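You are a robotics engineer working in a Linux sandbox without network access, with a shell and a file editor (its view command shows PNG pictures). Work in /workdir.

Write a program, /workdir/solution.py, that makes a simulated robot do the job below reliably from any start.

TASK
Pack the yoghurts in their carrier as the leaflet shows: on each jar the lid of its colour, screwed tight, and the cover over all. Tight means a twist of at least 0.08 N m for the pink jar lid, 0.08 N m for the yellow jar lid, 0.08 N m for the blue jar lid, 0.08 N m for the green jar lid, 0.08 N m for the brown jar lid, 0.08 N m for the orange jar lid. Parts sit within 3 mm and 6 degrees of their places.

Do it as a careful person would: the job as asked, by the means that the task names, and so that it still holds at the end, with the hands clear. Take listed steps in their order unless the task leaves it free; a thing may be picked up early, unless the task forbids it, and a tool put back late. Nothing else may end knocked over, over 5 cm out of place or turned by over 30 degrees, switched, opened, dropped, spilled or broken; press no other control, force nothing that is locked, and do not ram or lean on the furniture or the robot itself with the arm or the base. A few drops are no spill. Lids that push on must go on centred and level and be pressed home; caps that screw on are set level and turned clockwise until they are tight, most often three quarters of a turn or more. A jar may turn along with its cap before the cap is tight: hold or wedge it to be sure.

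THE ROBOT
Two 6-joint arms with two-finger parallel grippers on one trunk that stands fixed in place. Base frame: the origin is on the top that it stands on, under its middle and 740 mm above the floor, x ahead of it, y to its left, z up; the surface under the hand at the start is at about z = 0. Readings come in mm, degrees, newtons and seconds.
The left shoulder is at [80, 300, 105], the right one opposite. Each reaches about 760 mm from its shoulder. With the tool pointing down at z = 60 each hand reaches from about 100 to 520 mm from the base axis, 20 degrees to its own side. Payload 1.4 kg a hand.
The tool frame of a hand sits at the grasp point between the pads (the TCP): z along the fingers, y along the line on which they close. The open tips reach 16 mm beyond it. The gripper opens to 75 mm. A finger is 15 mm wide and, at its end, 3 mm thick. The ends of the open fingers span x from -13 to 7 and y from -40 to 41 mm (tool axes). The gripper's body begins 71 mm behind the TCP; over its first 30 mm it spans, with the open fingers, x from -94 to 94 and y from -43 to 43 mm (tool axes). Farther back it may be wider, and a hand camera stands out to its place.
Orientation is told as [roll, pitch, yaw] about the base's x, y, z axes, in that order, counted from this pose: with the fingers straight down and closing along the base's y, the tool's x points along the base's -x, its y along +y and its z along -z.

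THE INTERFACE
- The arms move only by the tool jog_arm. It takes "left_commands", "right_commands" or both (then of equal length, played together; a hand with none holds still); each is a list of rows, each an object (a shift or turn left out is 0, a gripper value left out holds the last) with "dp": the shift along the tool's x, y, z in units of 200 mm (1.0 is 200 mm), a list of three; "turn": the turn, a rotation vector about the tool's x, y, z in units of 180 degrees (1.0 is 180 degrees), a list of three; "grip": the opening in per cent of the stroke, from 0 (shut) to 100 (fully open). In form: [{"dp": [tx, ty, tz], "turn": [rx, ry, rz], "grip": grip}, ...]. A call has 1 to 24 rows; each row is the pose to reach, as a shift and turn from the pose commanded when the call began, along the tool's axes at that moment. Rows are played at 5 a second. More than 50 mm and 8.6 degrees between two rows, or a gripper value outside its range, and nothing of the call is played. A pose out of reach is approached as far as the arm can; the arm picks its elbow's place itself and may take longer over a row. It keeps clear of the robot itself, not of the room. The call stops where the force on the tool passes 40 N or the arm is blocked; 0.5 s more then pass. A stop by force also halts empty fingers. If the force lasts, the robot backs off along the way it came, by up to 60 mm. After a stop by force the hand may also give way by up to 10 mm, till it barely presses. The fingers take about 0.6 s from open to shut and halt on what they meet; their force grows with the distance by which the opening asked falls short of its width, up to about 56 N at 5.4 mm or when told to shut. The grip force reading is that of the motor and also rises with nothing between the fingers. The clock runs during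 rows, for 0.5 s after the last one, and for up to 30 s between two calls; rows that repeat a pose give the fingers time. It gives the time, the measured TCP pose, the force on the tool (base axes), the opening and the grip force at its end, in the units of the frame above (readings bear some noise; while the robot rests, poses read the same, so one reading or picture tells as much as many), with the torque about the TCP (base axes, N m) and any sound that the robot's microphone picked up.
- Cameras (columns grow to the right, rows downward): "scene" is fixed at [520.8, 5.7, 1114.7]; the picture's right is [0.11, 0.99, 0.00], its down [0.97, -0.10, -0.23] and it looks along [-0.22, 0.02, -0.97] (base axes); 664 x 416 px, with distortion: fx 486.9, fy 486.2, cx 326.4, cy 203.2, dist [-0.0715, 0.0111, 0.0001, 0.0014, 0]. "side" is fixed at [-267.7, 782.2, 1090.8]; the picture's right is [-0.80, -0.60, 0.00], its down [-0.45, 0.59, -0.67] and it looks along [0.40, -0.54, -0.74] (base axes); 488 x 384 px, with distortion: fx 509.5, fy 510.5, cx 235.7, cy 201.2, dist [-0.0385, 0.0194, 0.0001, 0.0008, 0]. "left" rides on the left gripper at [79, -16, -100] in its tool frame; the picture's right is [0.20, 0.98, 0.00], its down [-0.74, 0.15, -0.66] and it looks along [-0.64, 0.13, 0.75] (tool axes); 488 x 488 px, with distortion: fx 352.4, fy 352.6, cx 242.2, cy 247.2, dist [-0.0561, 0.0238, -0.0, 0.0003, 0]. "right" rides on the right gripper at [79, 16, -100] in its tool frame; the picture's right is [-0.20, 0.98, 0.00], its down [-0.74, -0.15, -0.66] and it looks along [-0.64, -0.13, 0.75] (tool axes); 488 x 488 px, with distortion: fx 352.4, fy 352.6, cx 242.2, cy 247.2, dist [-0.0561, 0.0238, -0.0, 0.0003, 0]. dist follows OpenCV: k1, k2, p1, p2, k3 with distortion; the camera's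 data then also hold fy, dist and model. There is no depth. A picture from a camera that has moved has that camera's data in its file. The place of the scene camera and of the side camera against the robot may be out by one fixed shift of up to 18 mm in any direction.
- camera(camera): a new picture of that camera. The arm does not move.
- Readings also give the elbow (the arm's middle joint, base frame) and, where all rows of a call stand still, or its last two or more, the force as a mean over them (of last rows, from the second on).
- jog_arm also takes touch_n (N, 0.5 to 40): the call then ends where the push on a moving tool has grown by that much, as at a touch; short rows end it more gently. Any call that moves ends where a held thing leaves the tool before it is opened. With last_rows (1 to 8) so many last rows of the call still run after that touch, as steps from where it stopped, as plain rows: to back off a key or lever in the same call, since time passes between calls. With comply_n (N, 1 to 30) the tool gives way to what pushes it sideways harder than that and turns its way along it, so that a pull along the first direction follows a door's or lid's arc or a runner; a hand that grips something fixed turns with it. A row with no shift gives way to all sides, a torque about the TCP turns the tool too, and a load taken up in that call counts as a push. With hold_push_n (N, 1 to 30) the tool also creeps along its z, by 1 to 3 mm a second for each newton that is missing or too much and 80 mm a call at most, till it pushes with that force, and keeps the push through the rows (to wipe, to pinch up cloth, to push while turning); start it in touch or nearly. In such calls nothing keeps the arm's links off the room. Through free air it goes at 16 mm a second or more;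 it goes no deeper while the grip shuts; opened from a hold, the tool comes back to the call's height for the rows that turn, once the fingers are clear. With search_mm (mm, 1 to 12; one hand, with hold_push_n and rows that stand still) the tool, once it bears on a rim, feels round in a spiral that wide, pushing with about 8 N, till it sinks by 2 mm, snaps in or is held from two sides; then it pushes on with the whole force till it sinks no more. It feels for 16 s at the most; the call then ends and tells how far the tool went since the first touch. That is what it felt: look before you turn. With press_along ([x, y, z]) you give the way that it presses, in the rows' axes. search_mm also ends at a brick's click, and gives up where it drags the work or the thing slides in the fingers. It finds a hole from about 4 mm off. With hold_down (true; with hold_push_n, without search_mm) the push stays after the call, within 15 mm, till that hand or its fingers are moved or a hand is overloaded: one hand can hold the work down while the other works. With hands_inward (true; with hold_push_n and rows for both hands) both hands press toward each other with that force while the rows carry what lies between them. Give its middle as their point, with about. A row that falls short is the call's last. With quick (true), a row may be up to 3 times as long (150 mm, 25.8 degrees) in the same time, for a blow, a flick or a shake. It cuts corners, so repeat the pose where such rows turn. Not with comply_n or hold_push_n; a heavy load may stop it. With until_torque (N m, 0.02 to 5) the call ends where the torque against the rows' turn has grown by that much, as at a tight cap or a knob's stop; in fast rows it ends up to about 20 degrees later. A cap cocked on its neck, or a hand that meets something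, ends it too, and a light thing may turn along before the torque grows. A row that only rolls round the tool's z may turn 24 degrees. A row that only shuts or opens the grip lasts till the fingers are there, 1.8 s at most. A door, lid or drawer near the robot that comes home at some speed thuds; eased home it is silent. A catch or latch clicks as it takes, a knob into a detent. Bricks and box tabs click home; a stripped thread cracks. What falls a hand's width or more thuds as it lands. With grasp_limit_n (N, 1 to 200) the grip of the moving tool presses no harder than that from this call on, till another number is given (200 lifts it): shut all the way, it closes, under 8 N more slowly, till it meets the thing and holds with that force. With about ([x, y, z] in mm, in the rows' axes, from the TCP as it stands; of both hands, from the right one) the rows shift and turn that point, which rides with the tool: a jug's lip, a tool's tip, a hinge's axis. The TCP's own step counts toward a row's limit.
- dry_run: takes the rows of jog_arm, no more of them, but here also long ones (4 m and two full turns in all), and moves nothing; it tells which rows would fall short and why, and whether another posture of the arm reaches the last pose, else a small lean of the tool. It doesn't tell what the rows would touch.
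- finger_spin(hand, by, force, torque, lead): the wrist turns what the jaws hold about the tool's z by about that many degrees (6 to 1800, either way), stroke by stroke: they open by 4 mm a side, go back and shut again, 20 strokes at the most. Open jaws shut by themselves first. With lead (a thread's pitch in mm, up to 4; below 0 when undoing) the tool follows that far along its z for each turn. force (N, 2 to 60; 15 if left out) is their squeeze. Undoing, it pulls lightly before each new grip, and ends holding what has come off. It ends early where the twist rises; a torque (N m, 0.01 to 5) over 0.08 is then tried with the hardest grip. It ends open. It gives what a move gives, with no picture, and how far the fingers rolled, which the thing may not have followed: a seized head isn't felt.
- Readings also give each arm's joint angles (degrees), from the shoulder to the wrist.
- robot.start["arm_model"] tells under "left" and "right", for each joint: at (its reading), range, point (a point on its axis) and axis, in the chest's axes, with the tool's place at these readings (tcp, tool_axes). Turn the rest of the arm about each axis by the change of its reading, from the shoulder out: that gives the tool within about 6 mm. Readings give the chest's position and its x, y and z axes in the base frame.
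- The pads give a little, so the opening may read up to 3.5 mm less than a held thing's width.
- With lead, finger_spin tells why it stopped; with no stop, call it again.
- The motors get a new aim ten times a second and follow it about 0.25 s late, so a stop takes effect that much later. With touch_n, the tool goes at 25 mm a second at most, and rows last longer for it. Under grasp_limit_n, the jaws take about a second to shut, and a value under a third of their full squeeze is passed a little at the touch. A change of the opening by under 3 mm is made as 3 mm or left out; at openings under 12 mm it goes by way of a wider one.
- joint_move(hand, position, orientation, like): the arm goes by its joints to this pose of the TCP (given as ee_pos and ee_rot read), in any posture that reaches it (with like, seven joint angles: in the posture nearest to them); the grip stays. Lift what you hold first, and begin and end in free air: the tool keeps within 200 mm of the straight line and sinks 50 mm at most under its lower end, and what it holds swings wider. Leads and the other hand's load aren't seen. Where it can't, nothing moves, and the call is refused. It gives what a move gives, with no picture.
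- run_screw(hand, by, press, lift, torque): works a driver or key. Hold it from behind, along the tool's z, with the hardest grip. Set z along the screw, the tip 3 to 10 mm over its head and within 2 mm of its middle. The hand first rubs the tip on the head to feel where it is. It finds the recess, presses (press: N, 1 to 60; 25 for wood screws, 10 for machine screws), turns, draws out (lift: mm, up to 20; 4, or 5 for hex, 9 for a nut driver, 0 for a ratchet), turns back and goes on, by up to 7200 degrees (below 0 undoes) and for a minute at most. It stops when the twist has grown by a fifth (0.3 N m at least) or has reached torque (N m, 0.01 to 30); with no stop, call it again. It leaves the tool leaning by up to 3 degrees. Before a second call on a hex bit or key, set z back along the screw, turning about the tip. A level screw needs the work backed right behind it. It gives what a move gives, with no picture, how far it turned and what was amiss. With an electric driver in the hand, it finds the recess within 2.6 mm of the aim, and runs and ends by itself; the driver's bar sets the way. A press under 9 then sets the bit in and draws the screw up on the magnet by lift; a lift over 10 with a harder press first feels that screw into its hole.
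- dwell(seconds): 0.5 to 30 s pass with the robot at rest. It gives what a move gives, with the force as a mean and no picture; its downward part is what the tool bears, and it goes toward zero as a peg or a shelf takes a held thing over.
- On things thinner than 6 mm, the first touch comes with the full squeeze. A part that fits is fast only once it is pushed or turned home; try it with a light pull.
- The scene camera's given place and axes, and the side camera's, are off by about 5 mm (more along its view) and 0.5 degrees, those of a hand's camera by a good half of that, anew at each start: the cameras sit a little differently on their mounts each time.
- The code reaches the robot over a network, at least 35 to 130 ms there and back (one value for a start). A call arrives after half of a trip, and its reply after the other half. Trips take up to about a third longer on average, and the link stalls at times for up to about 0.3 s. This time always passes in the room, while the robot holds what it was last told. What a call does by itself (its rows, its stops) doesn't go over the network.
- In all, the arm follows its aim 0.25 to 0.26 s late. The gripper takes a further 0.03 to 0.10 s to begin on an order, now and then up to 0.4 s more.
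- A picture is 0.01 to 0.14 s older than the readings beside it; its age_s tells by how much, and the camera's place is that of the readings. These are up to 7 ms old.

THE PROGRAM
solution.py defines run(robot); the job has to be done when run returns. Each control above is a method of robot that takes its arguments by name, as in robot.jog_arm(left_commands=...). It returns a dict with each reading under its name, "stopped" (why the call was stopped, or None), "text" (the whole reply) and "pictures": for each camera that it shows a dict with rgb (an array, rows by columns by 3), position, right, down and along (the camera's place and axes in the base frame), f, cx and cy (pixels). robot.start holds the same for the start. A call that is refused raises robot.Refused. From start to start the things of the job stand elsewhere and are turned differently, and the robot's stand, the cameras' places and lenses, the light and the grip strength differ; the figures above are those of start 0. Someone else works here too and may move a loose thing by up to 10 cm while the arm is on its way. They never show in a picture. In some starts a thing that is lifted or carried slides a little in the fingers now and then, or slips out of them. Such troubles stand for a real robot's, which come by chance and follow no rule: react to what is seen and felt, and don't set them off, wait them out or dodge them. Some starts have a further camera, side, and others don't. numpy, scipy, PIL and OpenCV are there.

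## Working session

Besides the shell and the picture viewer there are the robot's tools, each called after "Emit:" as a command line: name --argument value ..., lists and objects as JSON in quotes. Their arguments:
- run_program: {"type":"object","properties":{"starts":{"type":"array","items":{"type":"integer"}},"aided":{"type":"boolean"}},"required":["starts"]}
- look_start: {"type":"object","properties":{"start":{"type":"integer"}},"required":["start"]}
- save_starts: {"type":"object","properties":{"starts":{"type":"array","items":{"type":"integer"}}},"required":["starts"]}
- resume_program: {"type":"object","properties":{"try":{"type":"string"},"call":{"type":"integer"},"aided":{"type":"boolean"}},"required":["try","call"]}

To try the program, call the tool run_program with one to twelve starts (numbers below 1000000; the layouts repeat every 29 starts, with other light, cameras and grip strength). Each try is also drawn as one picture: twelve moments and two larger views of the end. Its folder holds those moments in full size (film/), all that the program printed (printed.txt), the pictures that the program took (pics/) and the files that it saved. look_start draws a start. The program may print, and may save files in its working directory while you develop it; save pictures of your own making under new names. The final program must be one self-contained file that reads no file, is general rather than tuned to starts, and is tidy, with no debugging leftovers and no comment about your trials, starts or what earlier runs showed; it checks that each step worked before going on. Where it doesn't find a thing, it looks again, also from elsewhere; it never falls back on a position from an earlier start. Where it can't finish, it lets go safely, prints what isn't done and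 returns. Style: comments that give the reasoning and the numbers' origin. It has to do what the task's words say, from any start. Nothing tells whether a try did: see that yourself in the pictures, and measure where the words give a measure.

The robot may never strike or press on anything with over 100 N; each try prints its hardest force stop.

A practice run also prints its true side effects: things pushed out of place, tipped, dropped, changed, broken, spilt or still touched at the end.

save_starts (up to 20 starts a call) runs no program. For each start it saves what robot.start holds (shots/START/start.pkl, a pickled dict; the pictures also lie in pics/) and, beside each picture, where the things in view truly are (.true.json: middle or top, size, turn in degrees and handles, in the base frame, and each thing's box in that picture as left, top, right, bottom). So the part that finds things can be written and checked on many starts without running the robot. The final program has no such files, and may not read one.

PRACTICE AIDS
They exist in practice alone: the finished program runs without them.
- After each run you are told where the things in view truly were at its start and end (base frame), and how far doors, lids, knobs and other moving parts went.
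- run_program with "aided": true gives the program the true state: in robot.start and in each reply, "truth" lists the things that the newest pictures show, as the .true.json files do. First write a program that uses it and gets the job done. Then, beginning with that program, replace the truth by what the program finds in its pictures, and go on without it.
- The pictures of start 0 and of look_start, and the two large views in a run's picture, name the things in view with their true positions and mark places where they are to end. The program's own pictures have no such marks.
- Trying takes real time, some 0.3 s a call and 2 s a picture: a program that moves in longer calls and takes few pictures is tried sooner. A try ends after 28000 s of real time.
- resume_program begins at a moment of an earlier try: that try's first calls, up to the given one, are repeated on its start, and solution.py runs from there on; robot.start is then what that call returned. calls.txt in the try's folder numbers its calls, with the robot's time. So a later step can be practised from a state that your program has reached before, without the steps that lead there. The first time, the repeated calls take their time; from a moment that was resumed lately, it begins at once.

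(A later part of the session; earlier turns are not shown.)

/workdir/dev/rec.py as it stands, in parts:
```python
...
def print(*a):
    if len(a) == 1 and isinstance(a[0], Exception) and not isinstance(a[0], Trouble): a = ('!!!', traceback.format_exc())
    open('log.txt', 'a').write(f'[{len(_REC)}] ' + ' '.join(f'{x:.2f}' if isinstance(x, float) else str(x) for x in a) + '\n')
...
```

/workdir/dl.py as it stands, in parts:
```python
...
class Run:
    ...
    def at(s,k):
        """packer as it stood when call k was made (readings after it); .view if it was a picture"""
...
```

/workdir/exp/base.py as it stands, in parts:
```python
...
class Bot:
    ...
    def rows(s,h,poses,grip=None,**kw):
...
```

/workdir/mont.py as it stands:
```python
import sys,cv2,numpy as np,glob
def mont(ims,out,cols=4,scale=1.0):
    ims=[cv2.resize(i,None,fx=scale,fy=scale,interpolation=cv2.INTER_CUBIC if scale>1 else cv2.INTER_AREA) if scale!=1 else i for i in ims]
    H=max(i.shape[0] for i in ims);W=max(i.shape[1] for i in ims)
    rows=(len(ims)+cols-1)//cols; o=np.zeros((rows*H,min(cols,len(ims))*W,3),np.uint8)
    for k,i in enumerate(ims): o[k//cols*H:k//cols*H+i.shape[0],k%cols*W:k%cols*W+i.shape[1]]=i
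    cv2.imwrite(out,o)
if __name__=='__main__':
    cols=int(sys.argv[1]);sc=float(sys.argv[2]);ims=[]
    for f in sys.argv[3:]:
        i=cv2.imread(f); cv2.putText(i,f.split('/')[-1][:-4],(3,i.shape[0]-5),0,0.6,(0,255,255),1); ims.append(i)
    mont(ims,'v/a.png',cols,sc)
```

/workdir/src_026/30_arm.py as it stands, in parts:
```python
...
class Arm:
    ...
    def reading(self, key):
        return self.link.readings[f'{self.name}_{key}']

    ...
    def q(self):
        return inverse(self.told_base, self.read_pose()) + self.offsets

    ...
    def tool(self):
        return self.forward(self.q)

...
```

View /workdir/m256.png

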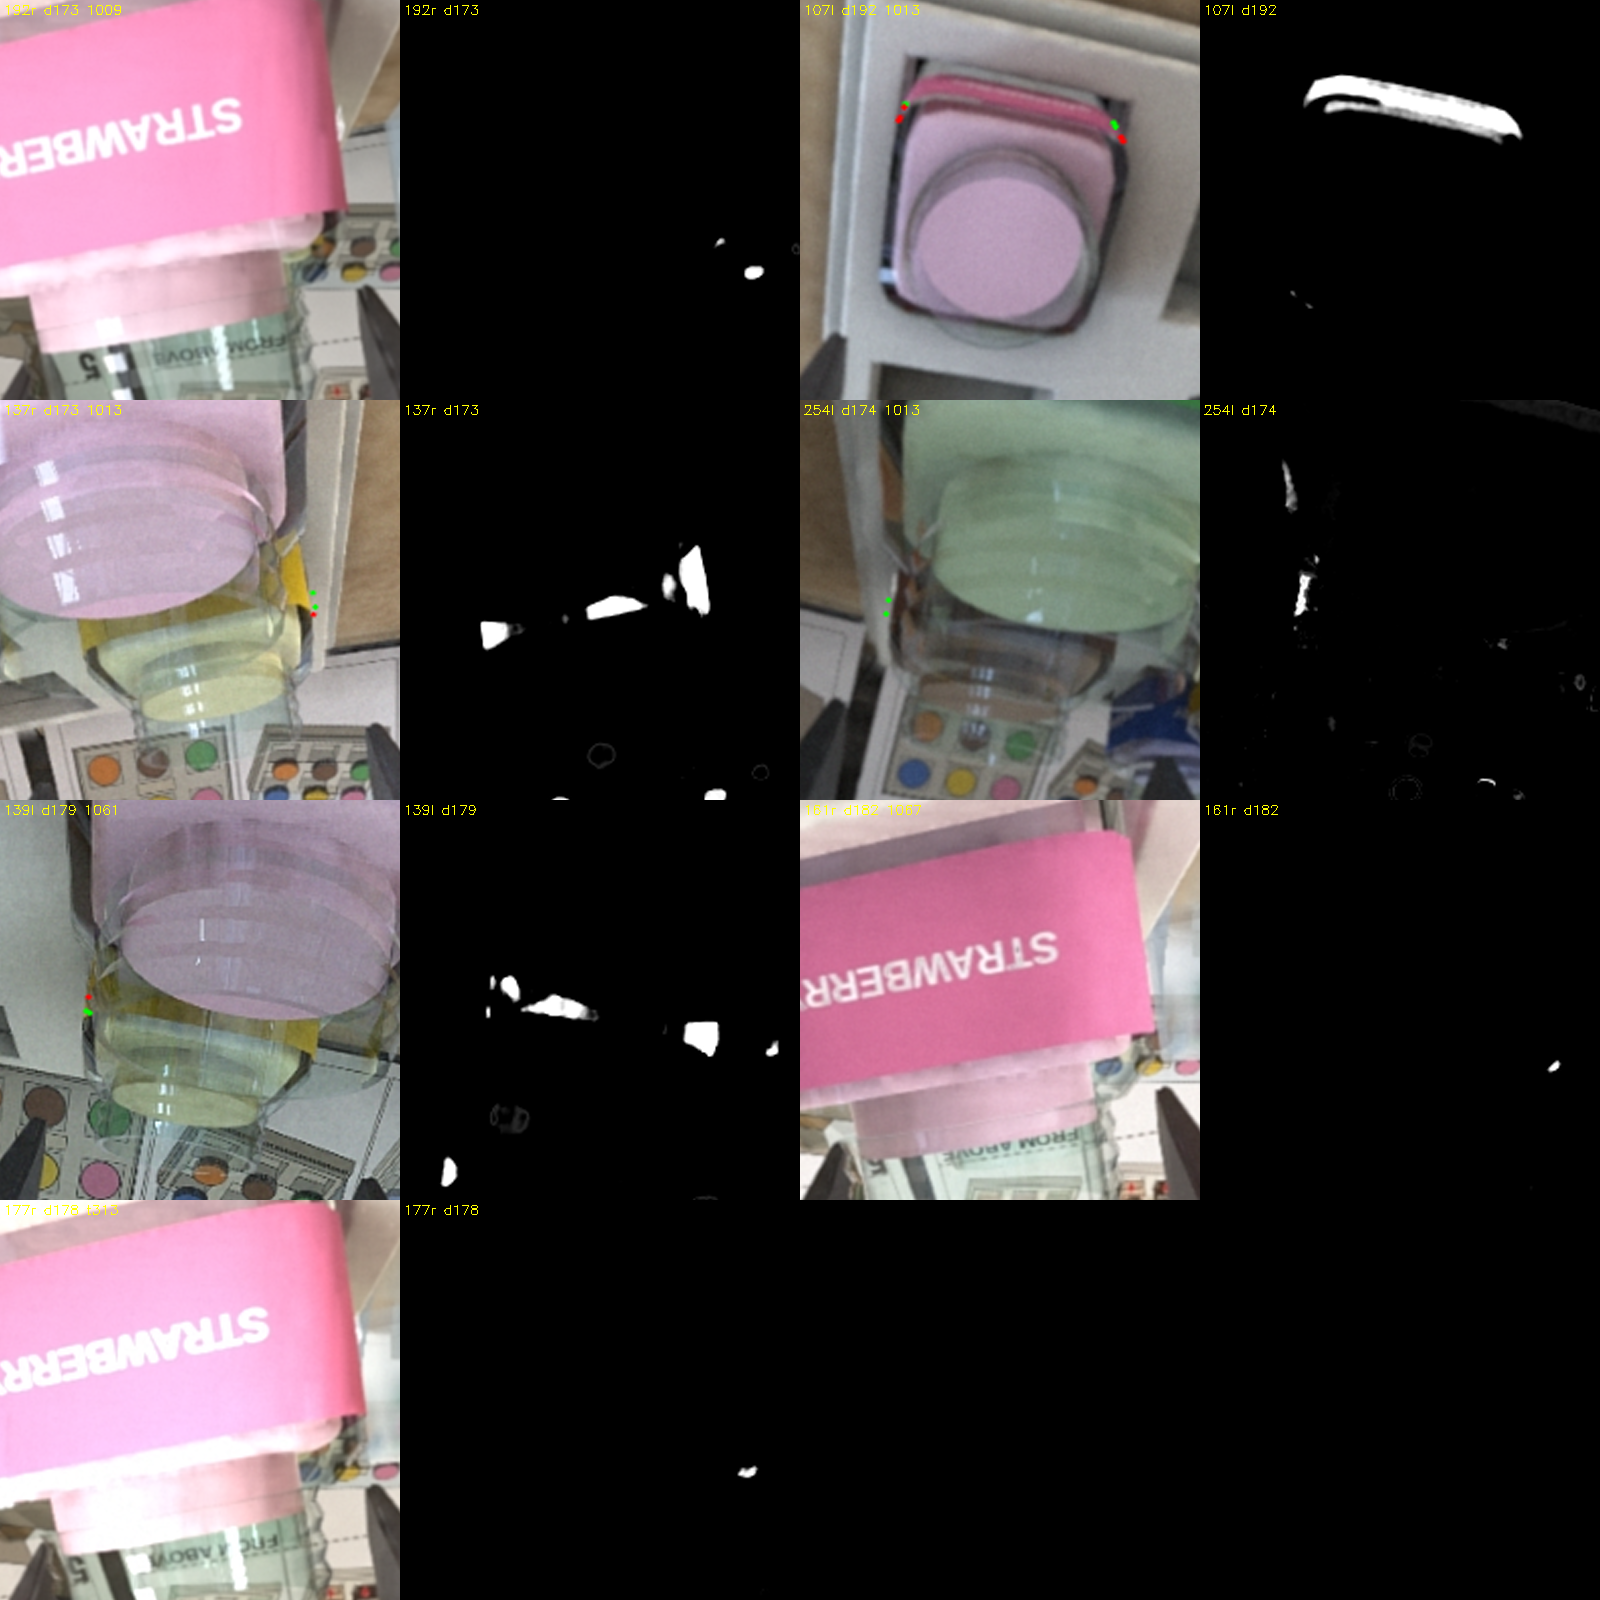

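```bash
cd /workdir; rng(){ echo "== $1"; awk -F'[][]' -v a=$2 -v b=$3 '$2>=a && $2<=b' runs/032_start$1/log.txt | cut -c1-230; }; rng 1013 280 320; rng 1022 195 240; rng 1040 335 400; rng 1061 275 300; rng 1079 262 285; rng 299 365 400; cat src/30_arm.py
```

```text
== 1013
[283] locate -> 1 views orange jar [ 492. -131.   50.] tilt 1 err [-4. -5. -0.] truetilt 0
[283] take right pitch -30 h 16 askew 0
[293] take -> w 49.8 pitch -31 h 18 grip [ 8.5 -0.4 15.7] orange jar [ 466. -133.   82.] tilt 4 err [-3. -2. -1.] truetilt 3
[295] look_at_work -> off seat [-23.3 -15.5  89.8] tilt 2.5 yaw 0.3 grip [10.  -0.5 19.6] pitch -30 h 22 | true off seat [-25.9 -16.6  91.5] yaw 0 tilt 3
[299] look_at_work -> off seat [-0.2 -0.2 37.6] tilt 3.0 yaw -0.2 grip [11.1 -0.6 22.5] pitch -27 h 25 | true off seat [-2.4 -0.8 38.5] yaw 0 tilt 3
[303] look_at_work -> off seat [-2.3 -1.  36.2] tilt 3.1 yaw 0.0 grip [12.9 -0.6 27.8] pitch -24 h 31 | true off seat [-3.6 -1.6 37.5] yaw 1 tilt 4
[303] a pose is out of the right arm's reach
[304] set_down [ 490.  -130.    49.5] tilt 0
[315] locate -> 1 views orange jar [ 487. -131.   51.] tilt 0 err [-5. -2.  1.] truetilt 0
[315] take right pitch -45 h 16 askew 0
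== 1022
   pink jar [204. 381.  49.] tilt 0 err [-3. -3. -1.] truetilt 0
[197] take -> w 49.8 pitch -15 h 15 grip [ 3.2  0.5 14.4] green jar [ 390. -305.   98.] tilt 2 err [-2. -3.  2.] truetilt 2
[199] look_at_work -> off seat [25.2 -6.8 96.8] tilt 3.1 yaw -0.1 grip [ 3.2  0.5 14.5] pitch -15 h 15 | true off seat [24.3 -8.7 96.5] yaw 0 tilt 4
[204] look_at_work -> off seat [-1.4  0.5 41.8] tilt 2.0 yaw 0.2 grip [ 3.7  0.5 16.7] pitch -14 h 17 | true off seat [-1.4 -0.5 40.5] yaw 1 tilt 2
[208] look_at_work -> off seat [ 0.8  0.2 14. ] tilt 2.2 yaw 0.2 grip [ 3.5  0.4 16.4] pitch -14 h 17 | true off seat [-0.4 -0.4 13.5] yaw 0 tilt 2
[209] the right hand met something on its way
[210] set_down [ 227.5 -130.    49.5] tilt 0
[224] find ['green jar']
[232] locate -> 1 views green jar [ 316. -133.   51.] tilt 1 err [-2. -1.  1.] truetilt 0
[232] take left pitch -45 h 16 askew 0
== 1040
[335] pack -> True true off seat [ 1.  -0.7  0.5] yaw 0 tilt 0
[335] pack ==== pink lid real 1389 cpu 131 mem 317
[337] locate -> 1 views pink lid [ 542. -285.   19.] tilt 26 err [-4. -2.  1.] truetilt 26
[337] take right pitch -40 h 11 askew 0
[349] take -> w 47.4 pitch -39 h 10 grip [ 0.9 -0.1 11.6] pink lid [ 536. -273.   68.] tilt 26 err [-2.  2.  1.] truetilt 26
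[351] look_at_work -> off seat [ 8.8 -4.4 37.4] tilt 1.1 yaw -15.5 grip [ 0.8  0.4 11.8] pitch -39 h 10 | true off seat [12.3 -3.4 39. ] yaw -45 tilt 1
[356] look_at_work -> off seat [ 3.3 -0.4 21.3] tilt 1.2 yaw -15.1 grip [ 0.5  0.2 11.4] pitch -38 h 9 | true off seat [ 5.   0.1 22. ] yaw -45 tilt 1
[357] jog_arm was refused: row 1 steps farther than a row can; nothing moved
[361] look_at_work -> off seat [ 2.9  1.1 39. ] tilt 1.4 yaw -29.8 grip [ 0.3 -0.1 11.7] pitch -38 h 9 | true off seat [ 6.   1.2 40. ] yaw 31 tilt 1
[364] look_at_work -> off seat [-1.9 -0.  21.3] tilt 0.7 yaw -30.1 grip [ 0.3 -0.  11.6] pitch -37 h 9 | true off seat [ 1.  -0.1 23. ] yaw 30 tilt 1
[365] sink -> at [-2.5 -0.1  3.4] tilt 0.9 yaw -30.0 F [-0.1, 0.9, 0.8]
[366]    stroke 9 turned 63.30 before 0.00  h 3.17 [0.05, -0.04, 0.08] w 47.40
[371]    stroke 11 turned 16.88 before 63.30 stopped in row 4 ( h -6.48 [0.02, -0.12, -0.09] w 48.00
[372]    stroke 3 turned 9.38 before 80.18  h -3.99 [-0.06, -0.15, 0.18] w 47.70
[373]    stroke 3 turned 9.66 before 89.56  h -3.32 [-0.1, -0.18, 0.14] w 47.70
[374]    stroke 7 turned 48.71 before 99.22  h -3.10 [-0.02, -0.01, 0.07] w 47.70
[375] !! right hand out of reach, approached as far as the arm can: row 1 (row 1: the arm can't take that pose from this posture; short by 0.0 mm and 4.0 degrees)
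[377] the right hand met something on its way
[384]    stroke 12 turned 85.37 before 147.93  h 0.99 [0.0, -0.01, 0.07] w 47.40
[391]    stroke 13 turned 93.18 before 233.30  h -2.17 [0.01, -0.01, 0.09] w 47.40
[398]    stroke 13 turned 93.09 before 326.48  h -2.31 [-0.01, -0.06, 0.13] w 47.10
== 1061
[277] take -> w 49.7 pitch -60 h 14 grip [12.8  0.3  6. ] orange jar [ 248. -311.   86.] tilt 89 err [-3. -2.  6.] truetilt 89
[279] look_at_work -> off seat [-13.7  -9.6  82.1] tilt 1.3 yaw -0.3 grip [12.1  0.2  6.2] pitch -59 h 14 | true off seat [-12.2  -7.9  79.5] yaw 1 tilt 1
[285] look_at_work -> off seat [-1.9 -1.6 36.6] tilt 0.7 yaw -0.4 grip [11.7  0.1  6.3] pitch -58 h 13 | true off seat [-0.3 -1.7 34.5] yaw 1 tilt 3
[286] sink -> at [-0.6  1.2 12.7] tilt 0.4 yaw 0.2 F [2.4, 2.0, -1.9]
[291] pack -> True true off seat [ 0.7  1.3 -1.5] yaw 1 tilt 1
[291] pack ==== pink lid real 1202 cpu 93 mem 318
[293] !! right hand out of reach, approached as far as the arm can: row 8 (row 8: joint 4 at its end (1 is at the shoulder); short by 15.0 mm and 3.0 degrees)
[293] the right arm was stopped: a row fell short
[299] locate -> 2 views pink lid [346. -66.  23.] tilt 1 err [-4. -2.  3.] truetilt 0
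[299] take left pitch -10 h 11 askew 0
== 1079
[264] take -> w 47.5 pitch -47 h 9 grip [-0.8  0.4 14.4] pink lid [ 540. -265.   59.] tilt 27 err [-4. -1. -3.] truetilt 26
[264] set_down [202.5  95.   20. ] tilt 0
[275] !! right hand out of reach, approached as far as the arm can: row 9 (row 9: joint 4 at its end (1 is at the shoulder); short by 11.0 mm and 3.0 degrees)
[275] the right arm was stopped: a row fell short
[281] locate -> 2 views pink lid [209. 107.  22.] tilt 0 err [-2.  1.  2.] truetilt 0
[282] take left pitch -20 h 12 askew 0
== 299
[365]    stroke 3 turned 9.36 before 463.68  h 3.11 [-0.06, -0.03, 0.32] w 47.50
[366]    stroke 2 turned -3.83 before 473.05  h 3.91 [-0.01, 0.05, -0.1] w 47.50
[367]    stroke 2 turned -0.10 before 473.05  h 3.53 [0.0, 0.11, 0.01] w 47.50
[369] pack -> True true off seat [-0.8  0.5  0. ] yaw -30 tilt 0
[369] pack ==== yellow lid real 1544 cpu 115 mem 315
[372] locate -> 1 views yellow lid [ 200. -171.   25.] tilt 24 err [-2. -0.  8.] truetilt 24
[372] take left pitch -40 h 11 askew 0
[382] !! stopped stopped in row 1 (left hand): the force on the tool passed its limit at 40 N (the readings are from after the stop); the commanded pose is now the measured one
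[383] the fingers did not shut on the yellow lid as they should
[390] locate -> 2 views yellow lid [ 201. -174.   23.] tilt 23 err [-1. -3.  6.] truetilt 24
[393] locate -> 1 views yellow lid [ 201. -171.   25.] tilt 22 err [-1. -0.  8.] truetilt 24
[393] take left pitch -40 h 11 askew 0


# ---------------------------------------------------------------- driving an arm

PARKED = np.array([0., -55., 118., 75., 0., 0.])                # folded back over the arm's own base


class Trouble(Exception):
    """A step did not go as planned."""


def rocking(degrees):
    """Offsets from the aim for all joints. Each lasts two rows, as the motors follow a quarter second late."""
    return np.outer(np.repeat(degrees, 2), [.7, 1, 1, 1, 1, 1])


class Link:
    """The robot and its latest readings."""

    def __init__(self, robot):
        self.robot, self.readings = robot, dict(robot.start)

    def call(self, control, **arguments):
        try:
            reply = getattr(self.robot, control)(**arguments)
        except self.robot.Refused as refusal:
            raise Trouble(f'{control} was refused: {refusal}')
        self.readings.update(reply)
        return reply


class Arm:
    """One arm. Its true joint angles q are the read ones plus offsets, and its true base lies a little off the told
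    one. Both are found by looking at the carrier."""

    def __init__(self, link, name):
        self.link, self.name, self.side = link, name, 1 if name == 'left' else -1
        self.base = self.told_base = np.array([60., 300. * self.side, 105.])
        self.offsets = np.zeros(6)
        self.mount = np.zeros(6)                # how the camera truly sits, against its told place in the tool frame
        self.white = np.zeros(3)                # the log of the colour in which that camera shows white
        self.aim = self.read_pose()             # the pose commanded last; rows count from it
        self.aim_known = False
        self.first_q = self.q
        self.landmark = None                    # the carrier's pose as this arm's camera has been finding it
        self.held, self.grip = None, None       # the thing in the hand, and its pose in the tool frame

    def reading(self, key):
        return self.link.readings[f'{self.name}_{key}']

    def read_pose(self):
        return pose(Rotation.from_euler('xyz', self.reading('ee_rot'), degrees=True).as_matrix() @ DOWN,
                    self.reading('ee_pos'))

    @property
    def q(self):
        return inverse(self.told_base, self.read_pose()) + self.offsets

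    @property
    def tool(self):
        return self.forward(self.q)

    @property
    def width(self):
        return self.reading('gripper_width')

    def forward(self, q):
        return forward(self.base, q)

    def solve(self, M):
        return inverse(self.base, M)

    def limits(self):
        """The ranges, less two degrees, as both the readings and the true angles have to keep to them."""
        low, high = JOINT_MIN + np.maximum(self.offsets, 0) + 2, JOINT_MAX + np.minimum(self.offsets, 0) - 2
        low[2] = FOREARM_BEND + 16              # a nearly straight elbow could tip over
        return low, high

    def clamp(self, q):
        low, high = self.limits()
        return np.clip(q, low + .1, high - .1)

    def slack(self, q):
        """Degrees left to the nearest end of a range; negative where there is no solution."""
        low, high = self.limits()
        return np.nan_to_num(np.minimum(q - low, high - q).min(-1), nan=-1)

    def pedestal(self):
        x, y, _ = self.base
        return [Prism(shift(x, y, 82), (48, 48, 82), 48), block((x - 46, y - 110, 0), (x + 46, y + 110, 20))]

    def load(self):
        """Balls round what the hand holds, in the tool frame."""
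        return place_balls(self.grip, BALLS[self.held.kind]) if self.held else None

    @property
    def parked(self):
        return abs(self.q - PARKED).max() < 6

    @property
    def holds_squarely(self):
        """The pads give, so that a held thing reads up to 3.5 mm narrower than it is."""
        half = COVER_BAR.half if self.has_cover else SHAPES[self.held.kind][0].half
        return -4.5 < self.width - 2 * half[np.argmax(abs(self.held.side_held(self.grip)))] < 2.5

    @property
    def has_cover(self):
        return self.held is not None and self.held.kind == 'cover'

    def idle_postures(self):
        """Where the arm is while the other one works. With the cover it stays to be looked at, and then sinks."""
        if not self.has_cover:
            return [PARKED]
        return [q for q in self.solve(shift(z=[0, -40, -80]) @ self.tool) if np.isfinite(q).all()]

    def trunk(self, q):
        _, shoulder, elbow, wrist, _, _ = skeleton(self.base, q)
        return self.pedestal() + [rod(shoulder, elbow, 45), rod(elbow, wrist, 45)]

    def prisms(self, q, berth=0):
        tool, _, _, _, hub, ahead = skeleton(self.base, q)
        hand = [rod(hub, hub + 75 * ahead, 38), Prism(tool @ shift(5, 0, -145), (105, 60, 85), 30),
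                Prism(tool @ shift(-22, 0, -22), (34, self.width / 2 + 20, 40), 10)]
        return self.trunk(q) + [Prism(part.at, part.half + berth, part.radius + berth) for part in hand]

    def load_prisms(self, q):
        return self.held.prisms(self.forward(q) @ self.grip) if self.held else []

    def commands(self, q, opening):
        steps = [untwist(step) for step in inv(self.aim) @ forward(self.told_base, q - self.offsets)]
        grip = {} if opening is None else {'grip': 100 * opening / FULL_OPENING}
        return {f'{self.name}_commands': [{'dp': (step[:3] / 200).tolist(), 'turn': (step[3:] / 180).tolist(), **grip}
                                          for step in steps]}

    def would_go(self, poses, opening):
        """The robot keeps a margin round itself that only it knows exactly. The rows that lead up to the poses,
        by way of a straighter elbow, don't count."""
        q = self.solve(poses)
        lead = np.linspace(self.q_aim, self.clamp(q[0] - [0, 0, 20, 0, 0, 0]), 10)
        text = self.link.call('dry_run', **self.commands(np.r_[lead, q], opening))['text']
        short = re.search(r'fall short: row [\d, ]*?(\d+) \(', text)
        return not short or int(short[1]) <= len(lead)

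    def play(self, q, opening=None, **options):
        """Plays rows given as true joint angles, and tells why they were stopped, if they were."""
        for part in np.array_split(q, -(-len(q) // 24)):
            reply = self.link.call('jog_arm', **self.commands(part, opening), **options)
            self.aim = forward(self.told_base, part[-1] - self.offsets)
            stopped = reply['stopped'] or ('a row fell short' if 'out of reach' in reply['text'] else None)
            if stopped:
                self.aim, self.aim_known = self.read_pose(), False
                return stopped
        return None

    @property
    def q_aim(self):
        return inverse(self.told_base, self.aim) + self.offsets

    def rows_along(self, corners, step):
        """Rows along a path in joint space, within a row's limits, starting and ending gently."""
        fine = np.concatenate([np.linspace(a, b, 40) for a, b in zip(corners[:-1], corners[1:])])
        tools = self.forward(fine)
        moves = inv(tools[:-1]) @ tools[1:]
        turns = np.degrees(np.arccos(np.clip((np.trace(moves, axis1=1, axis2=2) - 2) / 2, -1, 1)))
        gone = np.r_[0, np.cumsum(np.maximum(norm(moves[:, :3, 3]) / step, turns / 7.5) + 1e-9)]
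        count = int(np.ceil(gone[-1]))
        shares = np.cumsum([.5] + [1] * (count - 1) + [.5])
        return np.stack([np.interp(shares / shares[-1] * gone[-1], gone, joint) for joint in fine.T], 1)

    def follow_rows(self, q, opening=None):
        stopped = self.play(q, opening)
        if stopped:
            raise Trouble(f'the {self.name} arm was stopped: {stopped}')

    def follow(self, corners, step=40., opening=None):
        self.follow_rows(self.rows_along([self.q_aim, *corners], step), opening)

    def straight(self, M, step=15.):
        """Moves the aim along a straight line to a pose."""
        start = self.forward(self.q_aim)
        way = untwist(inv(start) @ M)
        q = self.solve(np.array([start @ twist(way * t) for t in np.linspace(0, 1, 7)[1:]]))
        if np.isnan(q).any():
            raise Trouble(f'a straight move is out of the {self.name} arm\'s reach')
        self.follow(self.clamp(q), step)

    def nudge(self, x=0, y=0, z=0, step=15.):
        self.straight(shift(x, y, z) @ self.forward(self.q_aim), step)

    def aim_for(self, M):
        """The joint angles to aim at for the tool to get to a pose, given how far the soft arm is off its aim."""
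        q = self.solve(M)
        if np.isnan(q).any():
            raise Trouble(f'a pose is out of the {self.name} arm\'s reach')
        return self.clamp(q + self.q_aim - self.q)

    def miss(self, M):
        return norm(self.tool[:3, 3] - M[:3, 3])

    def steer(self, M, tolerance=2.):
        """Takes the tool straight to a pose. Friction leaves it up to 6 mm off its aim, so twice that off the pose
        where a joint turns round. If it stays that far off, it has met something."""
        for most in 14, 9, 9:
            self.straight(self.forward(self.aim_for(M)))
            if self.miss(M) > most:
                raise Trouble(f'the {self.name} hand met something on its way')
            if self.miss(M) < tolerance:
                return

    def settle(self, M):
        """Takes the tool to a pose close by within a millimetre. The joints stick within half a degree of their
        aim, so they are rocked by a little more than that, and then ever less."""
        if self.miss(M) > 9 or norm(untwist(inv(self.tool) @ M)[3:]) > 4:
            self.steer(M, 9)
        for _ in range(3):
            self.follow_rows(self.aim_for(M) + rocking([.85, -.72, .6, -.5, .4, -.3, 0]))
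            if self.miss(M) < 1:
                return

    def glide(self, poses):
        """Takes the settled tool slowly through poses close by. Rocked as much as they stick, the joints don't lag."""
        corners = np.array([self.q_aim] + [self.aim_for(M) for M in poses])
        times = np.linspace(0, 22, len(corners))
        rows = np.stack([np.interp(np.arange(1, 25), times, joint) for joint in corners.T], 1)
        self.follow_rows(rows + rocking([*np.resize([.55, -.55], 11), 0]))

    def set_opening(self, opening, **options):
        stopped = self.link.call('jog_arm', **{f'{self.name}_commands': [{'grip': 100 * opening / FULL_OPENING}] * 2},
                                 **options)['stopped']
        if stopped:
            self.aim, self.aim_known = self.read_pose(), False

    def find_aim(self):
        """Rows count from the commanded pose, which no reading tells after a stop. In free air a move by the
        joints, which takes an absolute pose, makes it known again."""
        if not self.aim_known:
            here = self.read_pose()
            angles = Rotation.from_matrix(here[:3, :3] @ DOWN).as_euler('xyz', degrees=True)
            try:
                self.link.call('joint_move', hand=self.name, position=here[:3, 3].tolist(), orientation=angles.tolist())
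            except Trouble:
                return
            self.aim, self.aim_known = here, True
```

```bash
cd /workdir; cat > x25.py <<'E'
from dl import *
def show(d,a,b,side):
    r=Run(d); print('==',d)
    for k in range(a,b+1):
        e=r.rec[k]; p=r.at(k); arm=p.arms[side=='right']; rows=e['kw'].get(side+'_commands',[])
        st=r.rec[k+1]['state']['arms'][side]; arm.aim=st['aim']
        print(k,e['control'],e['tag'][-30:],len(rows),'q',arm.q.round(1),'aim-q',(arm.q_aim-arm.q).round(1),'tool',arm.tool[:3,3].round(),'F',arm.reading('ft_force'),'J',arm.reading('joint angles'),e.get('refused',''),str(e.get('reply',{}).get('stopped'))[:30], 'row1',np.round(np.array(rows[0].get('dp',[0]))*200,1) if rows else '',np.round(np.array(rows[0].get('turn',[0]))*180,1) if rows else '')
show('032_start1022',199,209,'right'); show('032_start1040',351,357,'right'); show('032_start1040',366,377,'right'); show('032_start1061',291,293,'right'); show('032_start1079',273,275,'right'); show('032_start299',376,383,'left')
E
python3 x25.py; sed -n '/^# -.*arm/,$p' src/10_geometry.py | head -90
```

```text
== 032_start1022
199 jog_arm /pack/approach 4 q [65.  49.3 36.3 80.9  5.2 20.9] aim-q [ 0.1 -0.1 -0.4 -0.1 -0.2 -0.1] tool [290. 126. 108.] F [2.0, 3.9, 0.0] J [64.8, 49.5, 0.0, 35.7, 74.0, 85.2, -23.2]  None row1 [ 2.5  0.  10. ] [-0.4  1.1 -0.1]
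200 jog_arm /pack/approach/line_up 14 q [65.2 49.9 35.  81.2  4.9 20.6] aim-q [ 0.  -0.9  0.4 -0.5 -0.   0.1] tool [290. 129. 109.] F [1.0, 3.8, -1.1] J [65.1, 50.1, 0.0, 34.5, 74.1, 85.6, -22.9]  None row1 [3.4 9.4 7.4] [-1.6  1.4 -1.3]
201 jog_arm /pack/approach/line_up 14 q [65.2 48.9 37.9 79.6  4.7 20.5] aim-q [-0.  -0.6 -1.6  0.6  0.4  0.3] tool [290. 127. 104.] F [3.3, 2.6, -0.4] J [65.0, 49.0, 0.0, 37.6, 72.5, 85.7, -22.8]  None row1 [6.3 9.3 7.1] [-2.   1.6 -1.3]
202 jog_arm /pack/approach/line_up 14 q [65.  49.8 33.6 81.9  5.3 21.2] aim-q [ 0.1 -1.3  0.6 -0.5  0.1 -0.1] tool [291. 129. 115.] F [0.9, 3.4, -1.4] J [64.8, 50.1, 0.0, 33.1, 74.9, 85.2, -23.5]  None row1 [2.9 9.1 3.7] [-2.1  1.3 -1.4]
203 camera /approach/line_up/look_at_work 0 q [65.  49.8 33.6 81.9  5.3 21.2] aim-q [ 0.1 -1.3  0.6 -0.5  0.1 -0.1] tool [291. 129. 115.] F [0.9, 3.4, -1.4] J [64.8, 50.1, 0.0, 33.1, 74.9, 85.2, -23.5]  None row1  
204 jog_arm /pack/approach/line_up 14 q [65.3 54.6 30.6 83.8  4.6 20.6] aim-q [ 0.  -0.3 -0.8  2.1  0.2  0.2] tool [290. 130.  89.] F [2.1, 5.0, 0.1] J [65.1, 54.8, 0.0, 30.2, 76.7, 85.7, -23.0]  None row1 [23.9 15.  35.4] [-3.9  7.6 -0.6]
205 jog_arm /pack/approach/line_up 14 q [65.2 56.6 28.6 84.7  4.8 21. ] aim-q [ 0.  -1.3  1.3  1.2 -0.   0. ] tool [292. 131.  82.] F [-2.9, -6.0, -4.5] J [65.0, 56.8, 0.0, 28.0, 77.8, 85.7, -23.3]  None row1 [ 8.9  8.9 17.5] [-2.3  2.9 -1.3]
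206 jog_arm /pack/approach/line_up 14 q [65.3 53.8 32.6 82.6  4.6 20.8] aim-q [-0.1  0.5 -2.7  3.3  0.   0.1] tool [290. 129.  87.] F [1.3, 4.2, -1.0] J [65.1, 54.1, 0.0, 31.9, 75.7, 85.8, -23.1]  None row1 [3.2 8.8 2.1] [-1.4  1.2 -1.2]
207 camera /approach/line_up/look_at_work 0 q [65.3 53.8 32.6 82.6  4.6 20.8] aim-q [-0.1  0.5 -2.7  3.3  0.   0.1] tool [290. 129.  87.] F [1.3, 4.2, -1.0] J [65.1, 54.1, 0.0, 31.9, 75.7, 85.8, -23.1]  None row1  
208 jog_arm /pack/approach/line_up 2 q [65.3 54.  32.6 82.6  4.7 20.8] aim-q [-0.   0.6 -2.8  3.3  0.  -0.1] tool [290. 129.  86.] F [0.7, 0.1, -1.2] J [65.1, 54.1, 0.0, 32.4, 75.4, 85.8, -23.1]  None row1 [0.3 0.3 1.1] [-0.1  0.1  0.1]
209 jog_arm /pack/back_off 2 q [65.3 54.  32.6 82.6  4.7 20.8] aim-q [-0.   0.6 -2.8  3.3  0.  -0.1] tool [290. 129.  86.] F [1.4, 1.4, -1.9] J [65.1, 54.1, 0.0, 32.4, 75.4, 85.8, -23.1]  None row1 [0] [0]
== 032_start1040
351 jog_arm /pack/approach 2 q [41.5 50.1 37.  62.  25.9 36.5] aim-q [ 0.2  1.8 -3.2  2.   0.3  0.2] tool [456. 107. 124.] F [4.4, 4.4, 1.8] J [41.2, 50.0, 0.0, 37.1, 58.0, 62.6, -38.4]  None row1 [ 4.9 -2.2  2.8] [-0.2  0.4  0.5]
352 jog_arm /pack/approach/line_up 14 q [41.8 52.8 33.3 64.8 26.5 37. ] aim-q [ 0.1  0.8 -2.7  1.2  0.  -0.1] tool [452. 109. 115.] F [3.1, 3.6, 1.2] J [41.5, 52.7, 0.0, 33.5, 60.7, 62.0, -38.8]  None row1 [ 6.8 11.6 13.4] [-3.2  1.4 -0.2]
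353 jog_arm /pack/approach/line_up 14 q [41.9 52.9 30.7 65.4 26.  36.7] aim-q [-0.  -0.3  0.4 -0.2  0.2 -0. ] tool [456. 111. 128.] F [2.7, 2.2, 1.7] J [41.6, 52.8, 0.0, 30.9, 61.3, 62.4, -38.5]  None row1 [2.5 7.4 5.7] [-1.5  0.5 -0.3]
354 jog_arm /pack/approach/line_up 14 q [41.5 51.  35.6 63.  26.4 36.7] aim-q [ 0.2  0.5 -1.4  0.8  0.1 -0. ] tool [455. 107. 122.] F [2.5, 1.3, 1.4] J [41.2, 51.0, 0.0, 35.5, 59.1, 62.0, -38.6]  None row1 [13.2 11.5 13.1] [-2.9  1.5  0.3]
355 camera /approach/line_up/look_at_work 0 q [41.5 51.  35.6 63.  26.4 36.7] aim-q [ 0.2  0.5 -1.4  0.8  0.1 -0. ] tool [455. 107. 122.] F [2.5, 1.3, 1.4] J [41.2, 51.0, 0.0, 35.5, 59.1, 62.0, -38.6]  None row1  
# ---------------------------------------------------------------- the arms' kinematics
# Link lengths and ranges are those of robot.start["arm_model"]. The six joints are: base yaw, shoulder, elbow,
# wrist pitch, wrist yaw and roll.

DOWN = np.diag([-1., 1., -1.])                  # the tool's axes at roll = pitch = yaw = 0
UPPER_ARM, FOREARM, FOREARM_BEND, WRIST = 264., 252.25, 13.76, 74.
WRIST_TO_TCP = np.array([44., 0., 166.3])
JOINT_MIN = np.array([-148., -88., 2., -88., -88., -118.])
JOINT_MAX = np.array([148., 118., 175., 88., 88., 118.])


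def skeleton(base, q):
    """The tool's pose, the shoulder, elbow and two wrist points, and the wrist's forward axis."""
    q = np.asarray(q, float)
    yaw = rot(2, q[..., 0])
    shoulder = base + 20 * yaw[..., 0]
    elbow = shoulder + UPPER_ARM * (yaw @ rot(1, q[..., 1]))[..., 2]
    wrist = elbow + FOREARM * (yaw @ rot(1, q[..., 1] + q[..., 2] - FOREARM_BEND))[..., 2]
    pitched = yaw @ rot(1, q[..., 1] + q[..., 2] + q[..., 3] - 180)
    hub = wrist - WRIST * pitched[..., 2]
    R = pitched @ rot(0, q[..., 4]) @ rot(2, q[..., 5]) @ DOWN
    return pose(R, hub + R @ WRIST_TO_TCP), shoulder, elbow, wrist, hub, pitched[..., 0]


def forward(base, q):
    return skeleton(base, q)[0]


def inverse(base, M):
    """The joint angles, elbow up, for a tool pose; NaN where it is too far. Ranges are not checked."""
    hub = M[..., :3, 3] - M[..., :3, :3] @ WRIST_TO_TCP - base
    yaw = np.degrees(np.arctan2(hub[..., 1], hub[..., 0]))
    N = rot(2, -yaw) @ M[..., :3, :3] @ DOWN
    pitch = np.arctan2(N[..., 0, 2], N[..., 2, 2])
    lean = np.degrees(-np.arcsin(np.clip(N[..., 1, 2], -1, 1)))
    roll = np.degrees(np.arctan2(N[..., 1, 0], N[..., 1, 1]))
    out = np.hypot(hub[..., 0], hub[..., 1]) - 20 + WRIST * np.sin(pitch)
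    up = hub[..., 2] + WRIST * np.cos(pitch)
    cosine = (out ** 2 + up ** 2 - UPPER_ARM ** 2 - FOREARM ** 2) / (2 * UPPER_ARM * FOREARM)
    bend = np.arccos(np.where(abs(cosine) <= 1, cosine, np.nan))
    shoulder = np.degrees(np.arctan2(out, up) - np.arctan2(FOREARM * np.sin(bend), UPPER_ARM + FOREARM * np.cos(bend)))
    elbow = np.degrees(bend) + FOREARM_BEND
    return np.stack([yaw, shoulder, elbow, np.degrees(pitch) + 180 - shoulder - elbow, lean, roll], -1)Traceback (most recent call last):
  File "/workdir/x25.py", line 8, in <module>
    show('032_start1022',199,209,'right'); show('032_start1040',351,357,'right'); show('032_start1040',366,377,'right'); show('032_start1061',291,293,'right'); show('032_start1079',273,275,'right'); show('032_start299',376,383,'left')
                                           ~~~~^^^^^^^^^^^^^^^^^^^^^^^^^^^^^^^^^
  File "/workdir/x25.py", line 7, in show
    print(k,e['control'],e['tag'][-30:],len(rows),'q',arm.q.round(1),'aim-q',(arm.q_aim-arm.q).round(1),'tool',arm.tool[:3,3].round(),'F',arm.reading('ft_force'),'J',arm.reading('joint angles'),e.get('refused',''),str(e.get('reply',{}).get('stopped'))[:30], 'row1',np.round(np.array(rows[0].get('dp',[0]))*200,1) if rows else '',np.round(np.array(rows[0].get('turn',[0]))*180,1) if rows else '')
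                         ~^^^^^^^
KeyError: 'tag'
```

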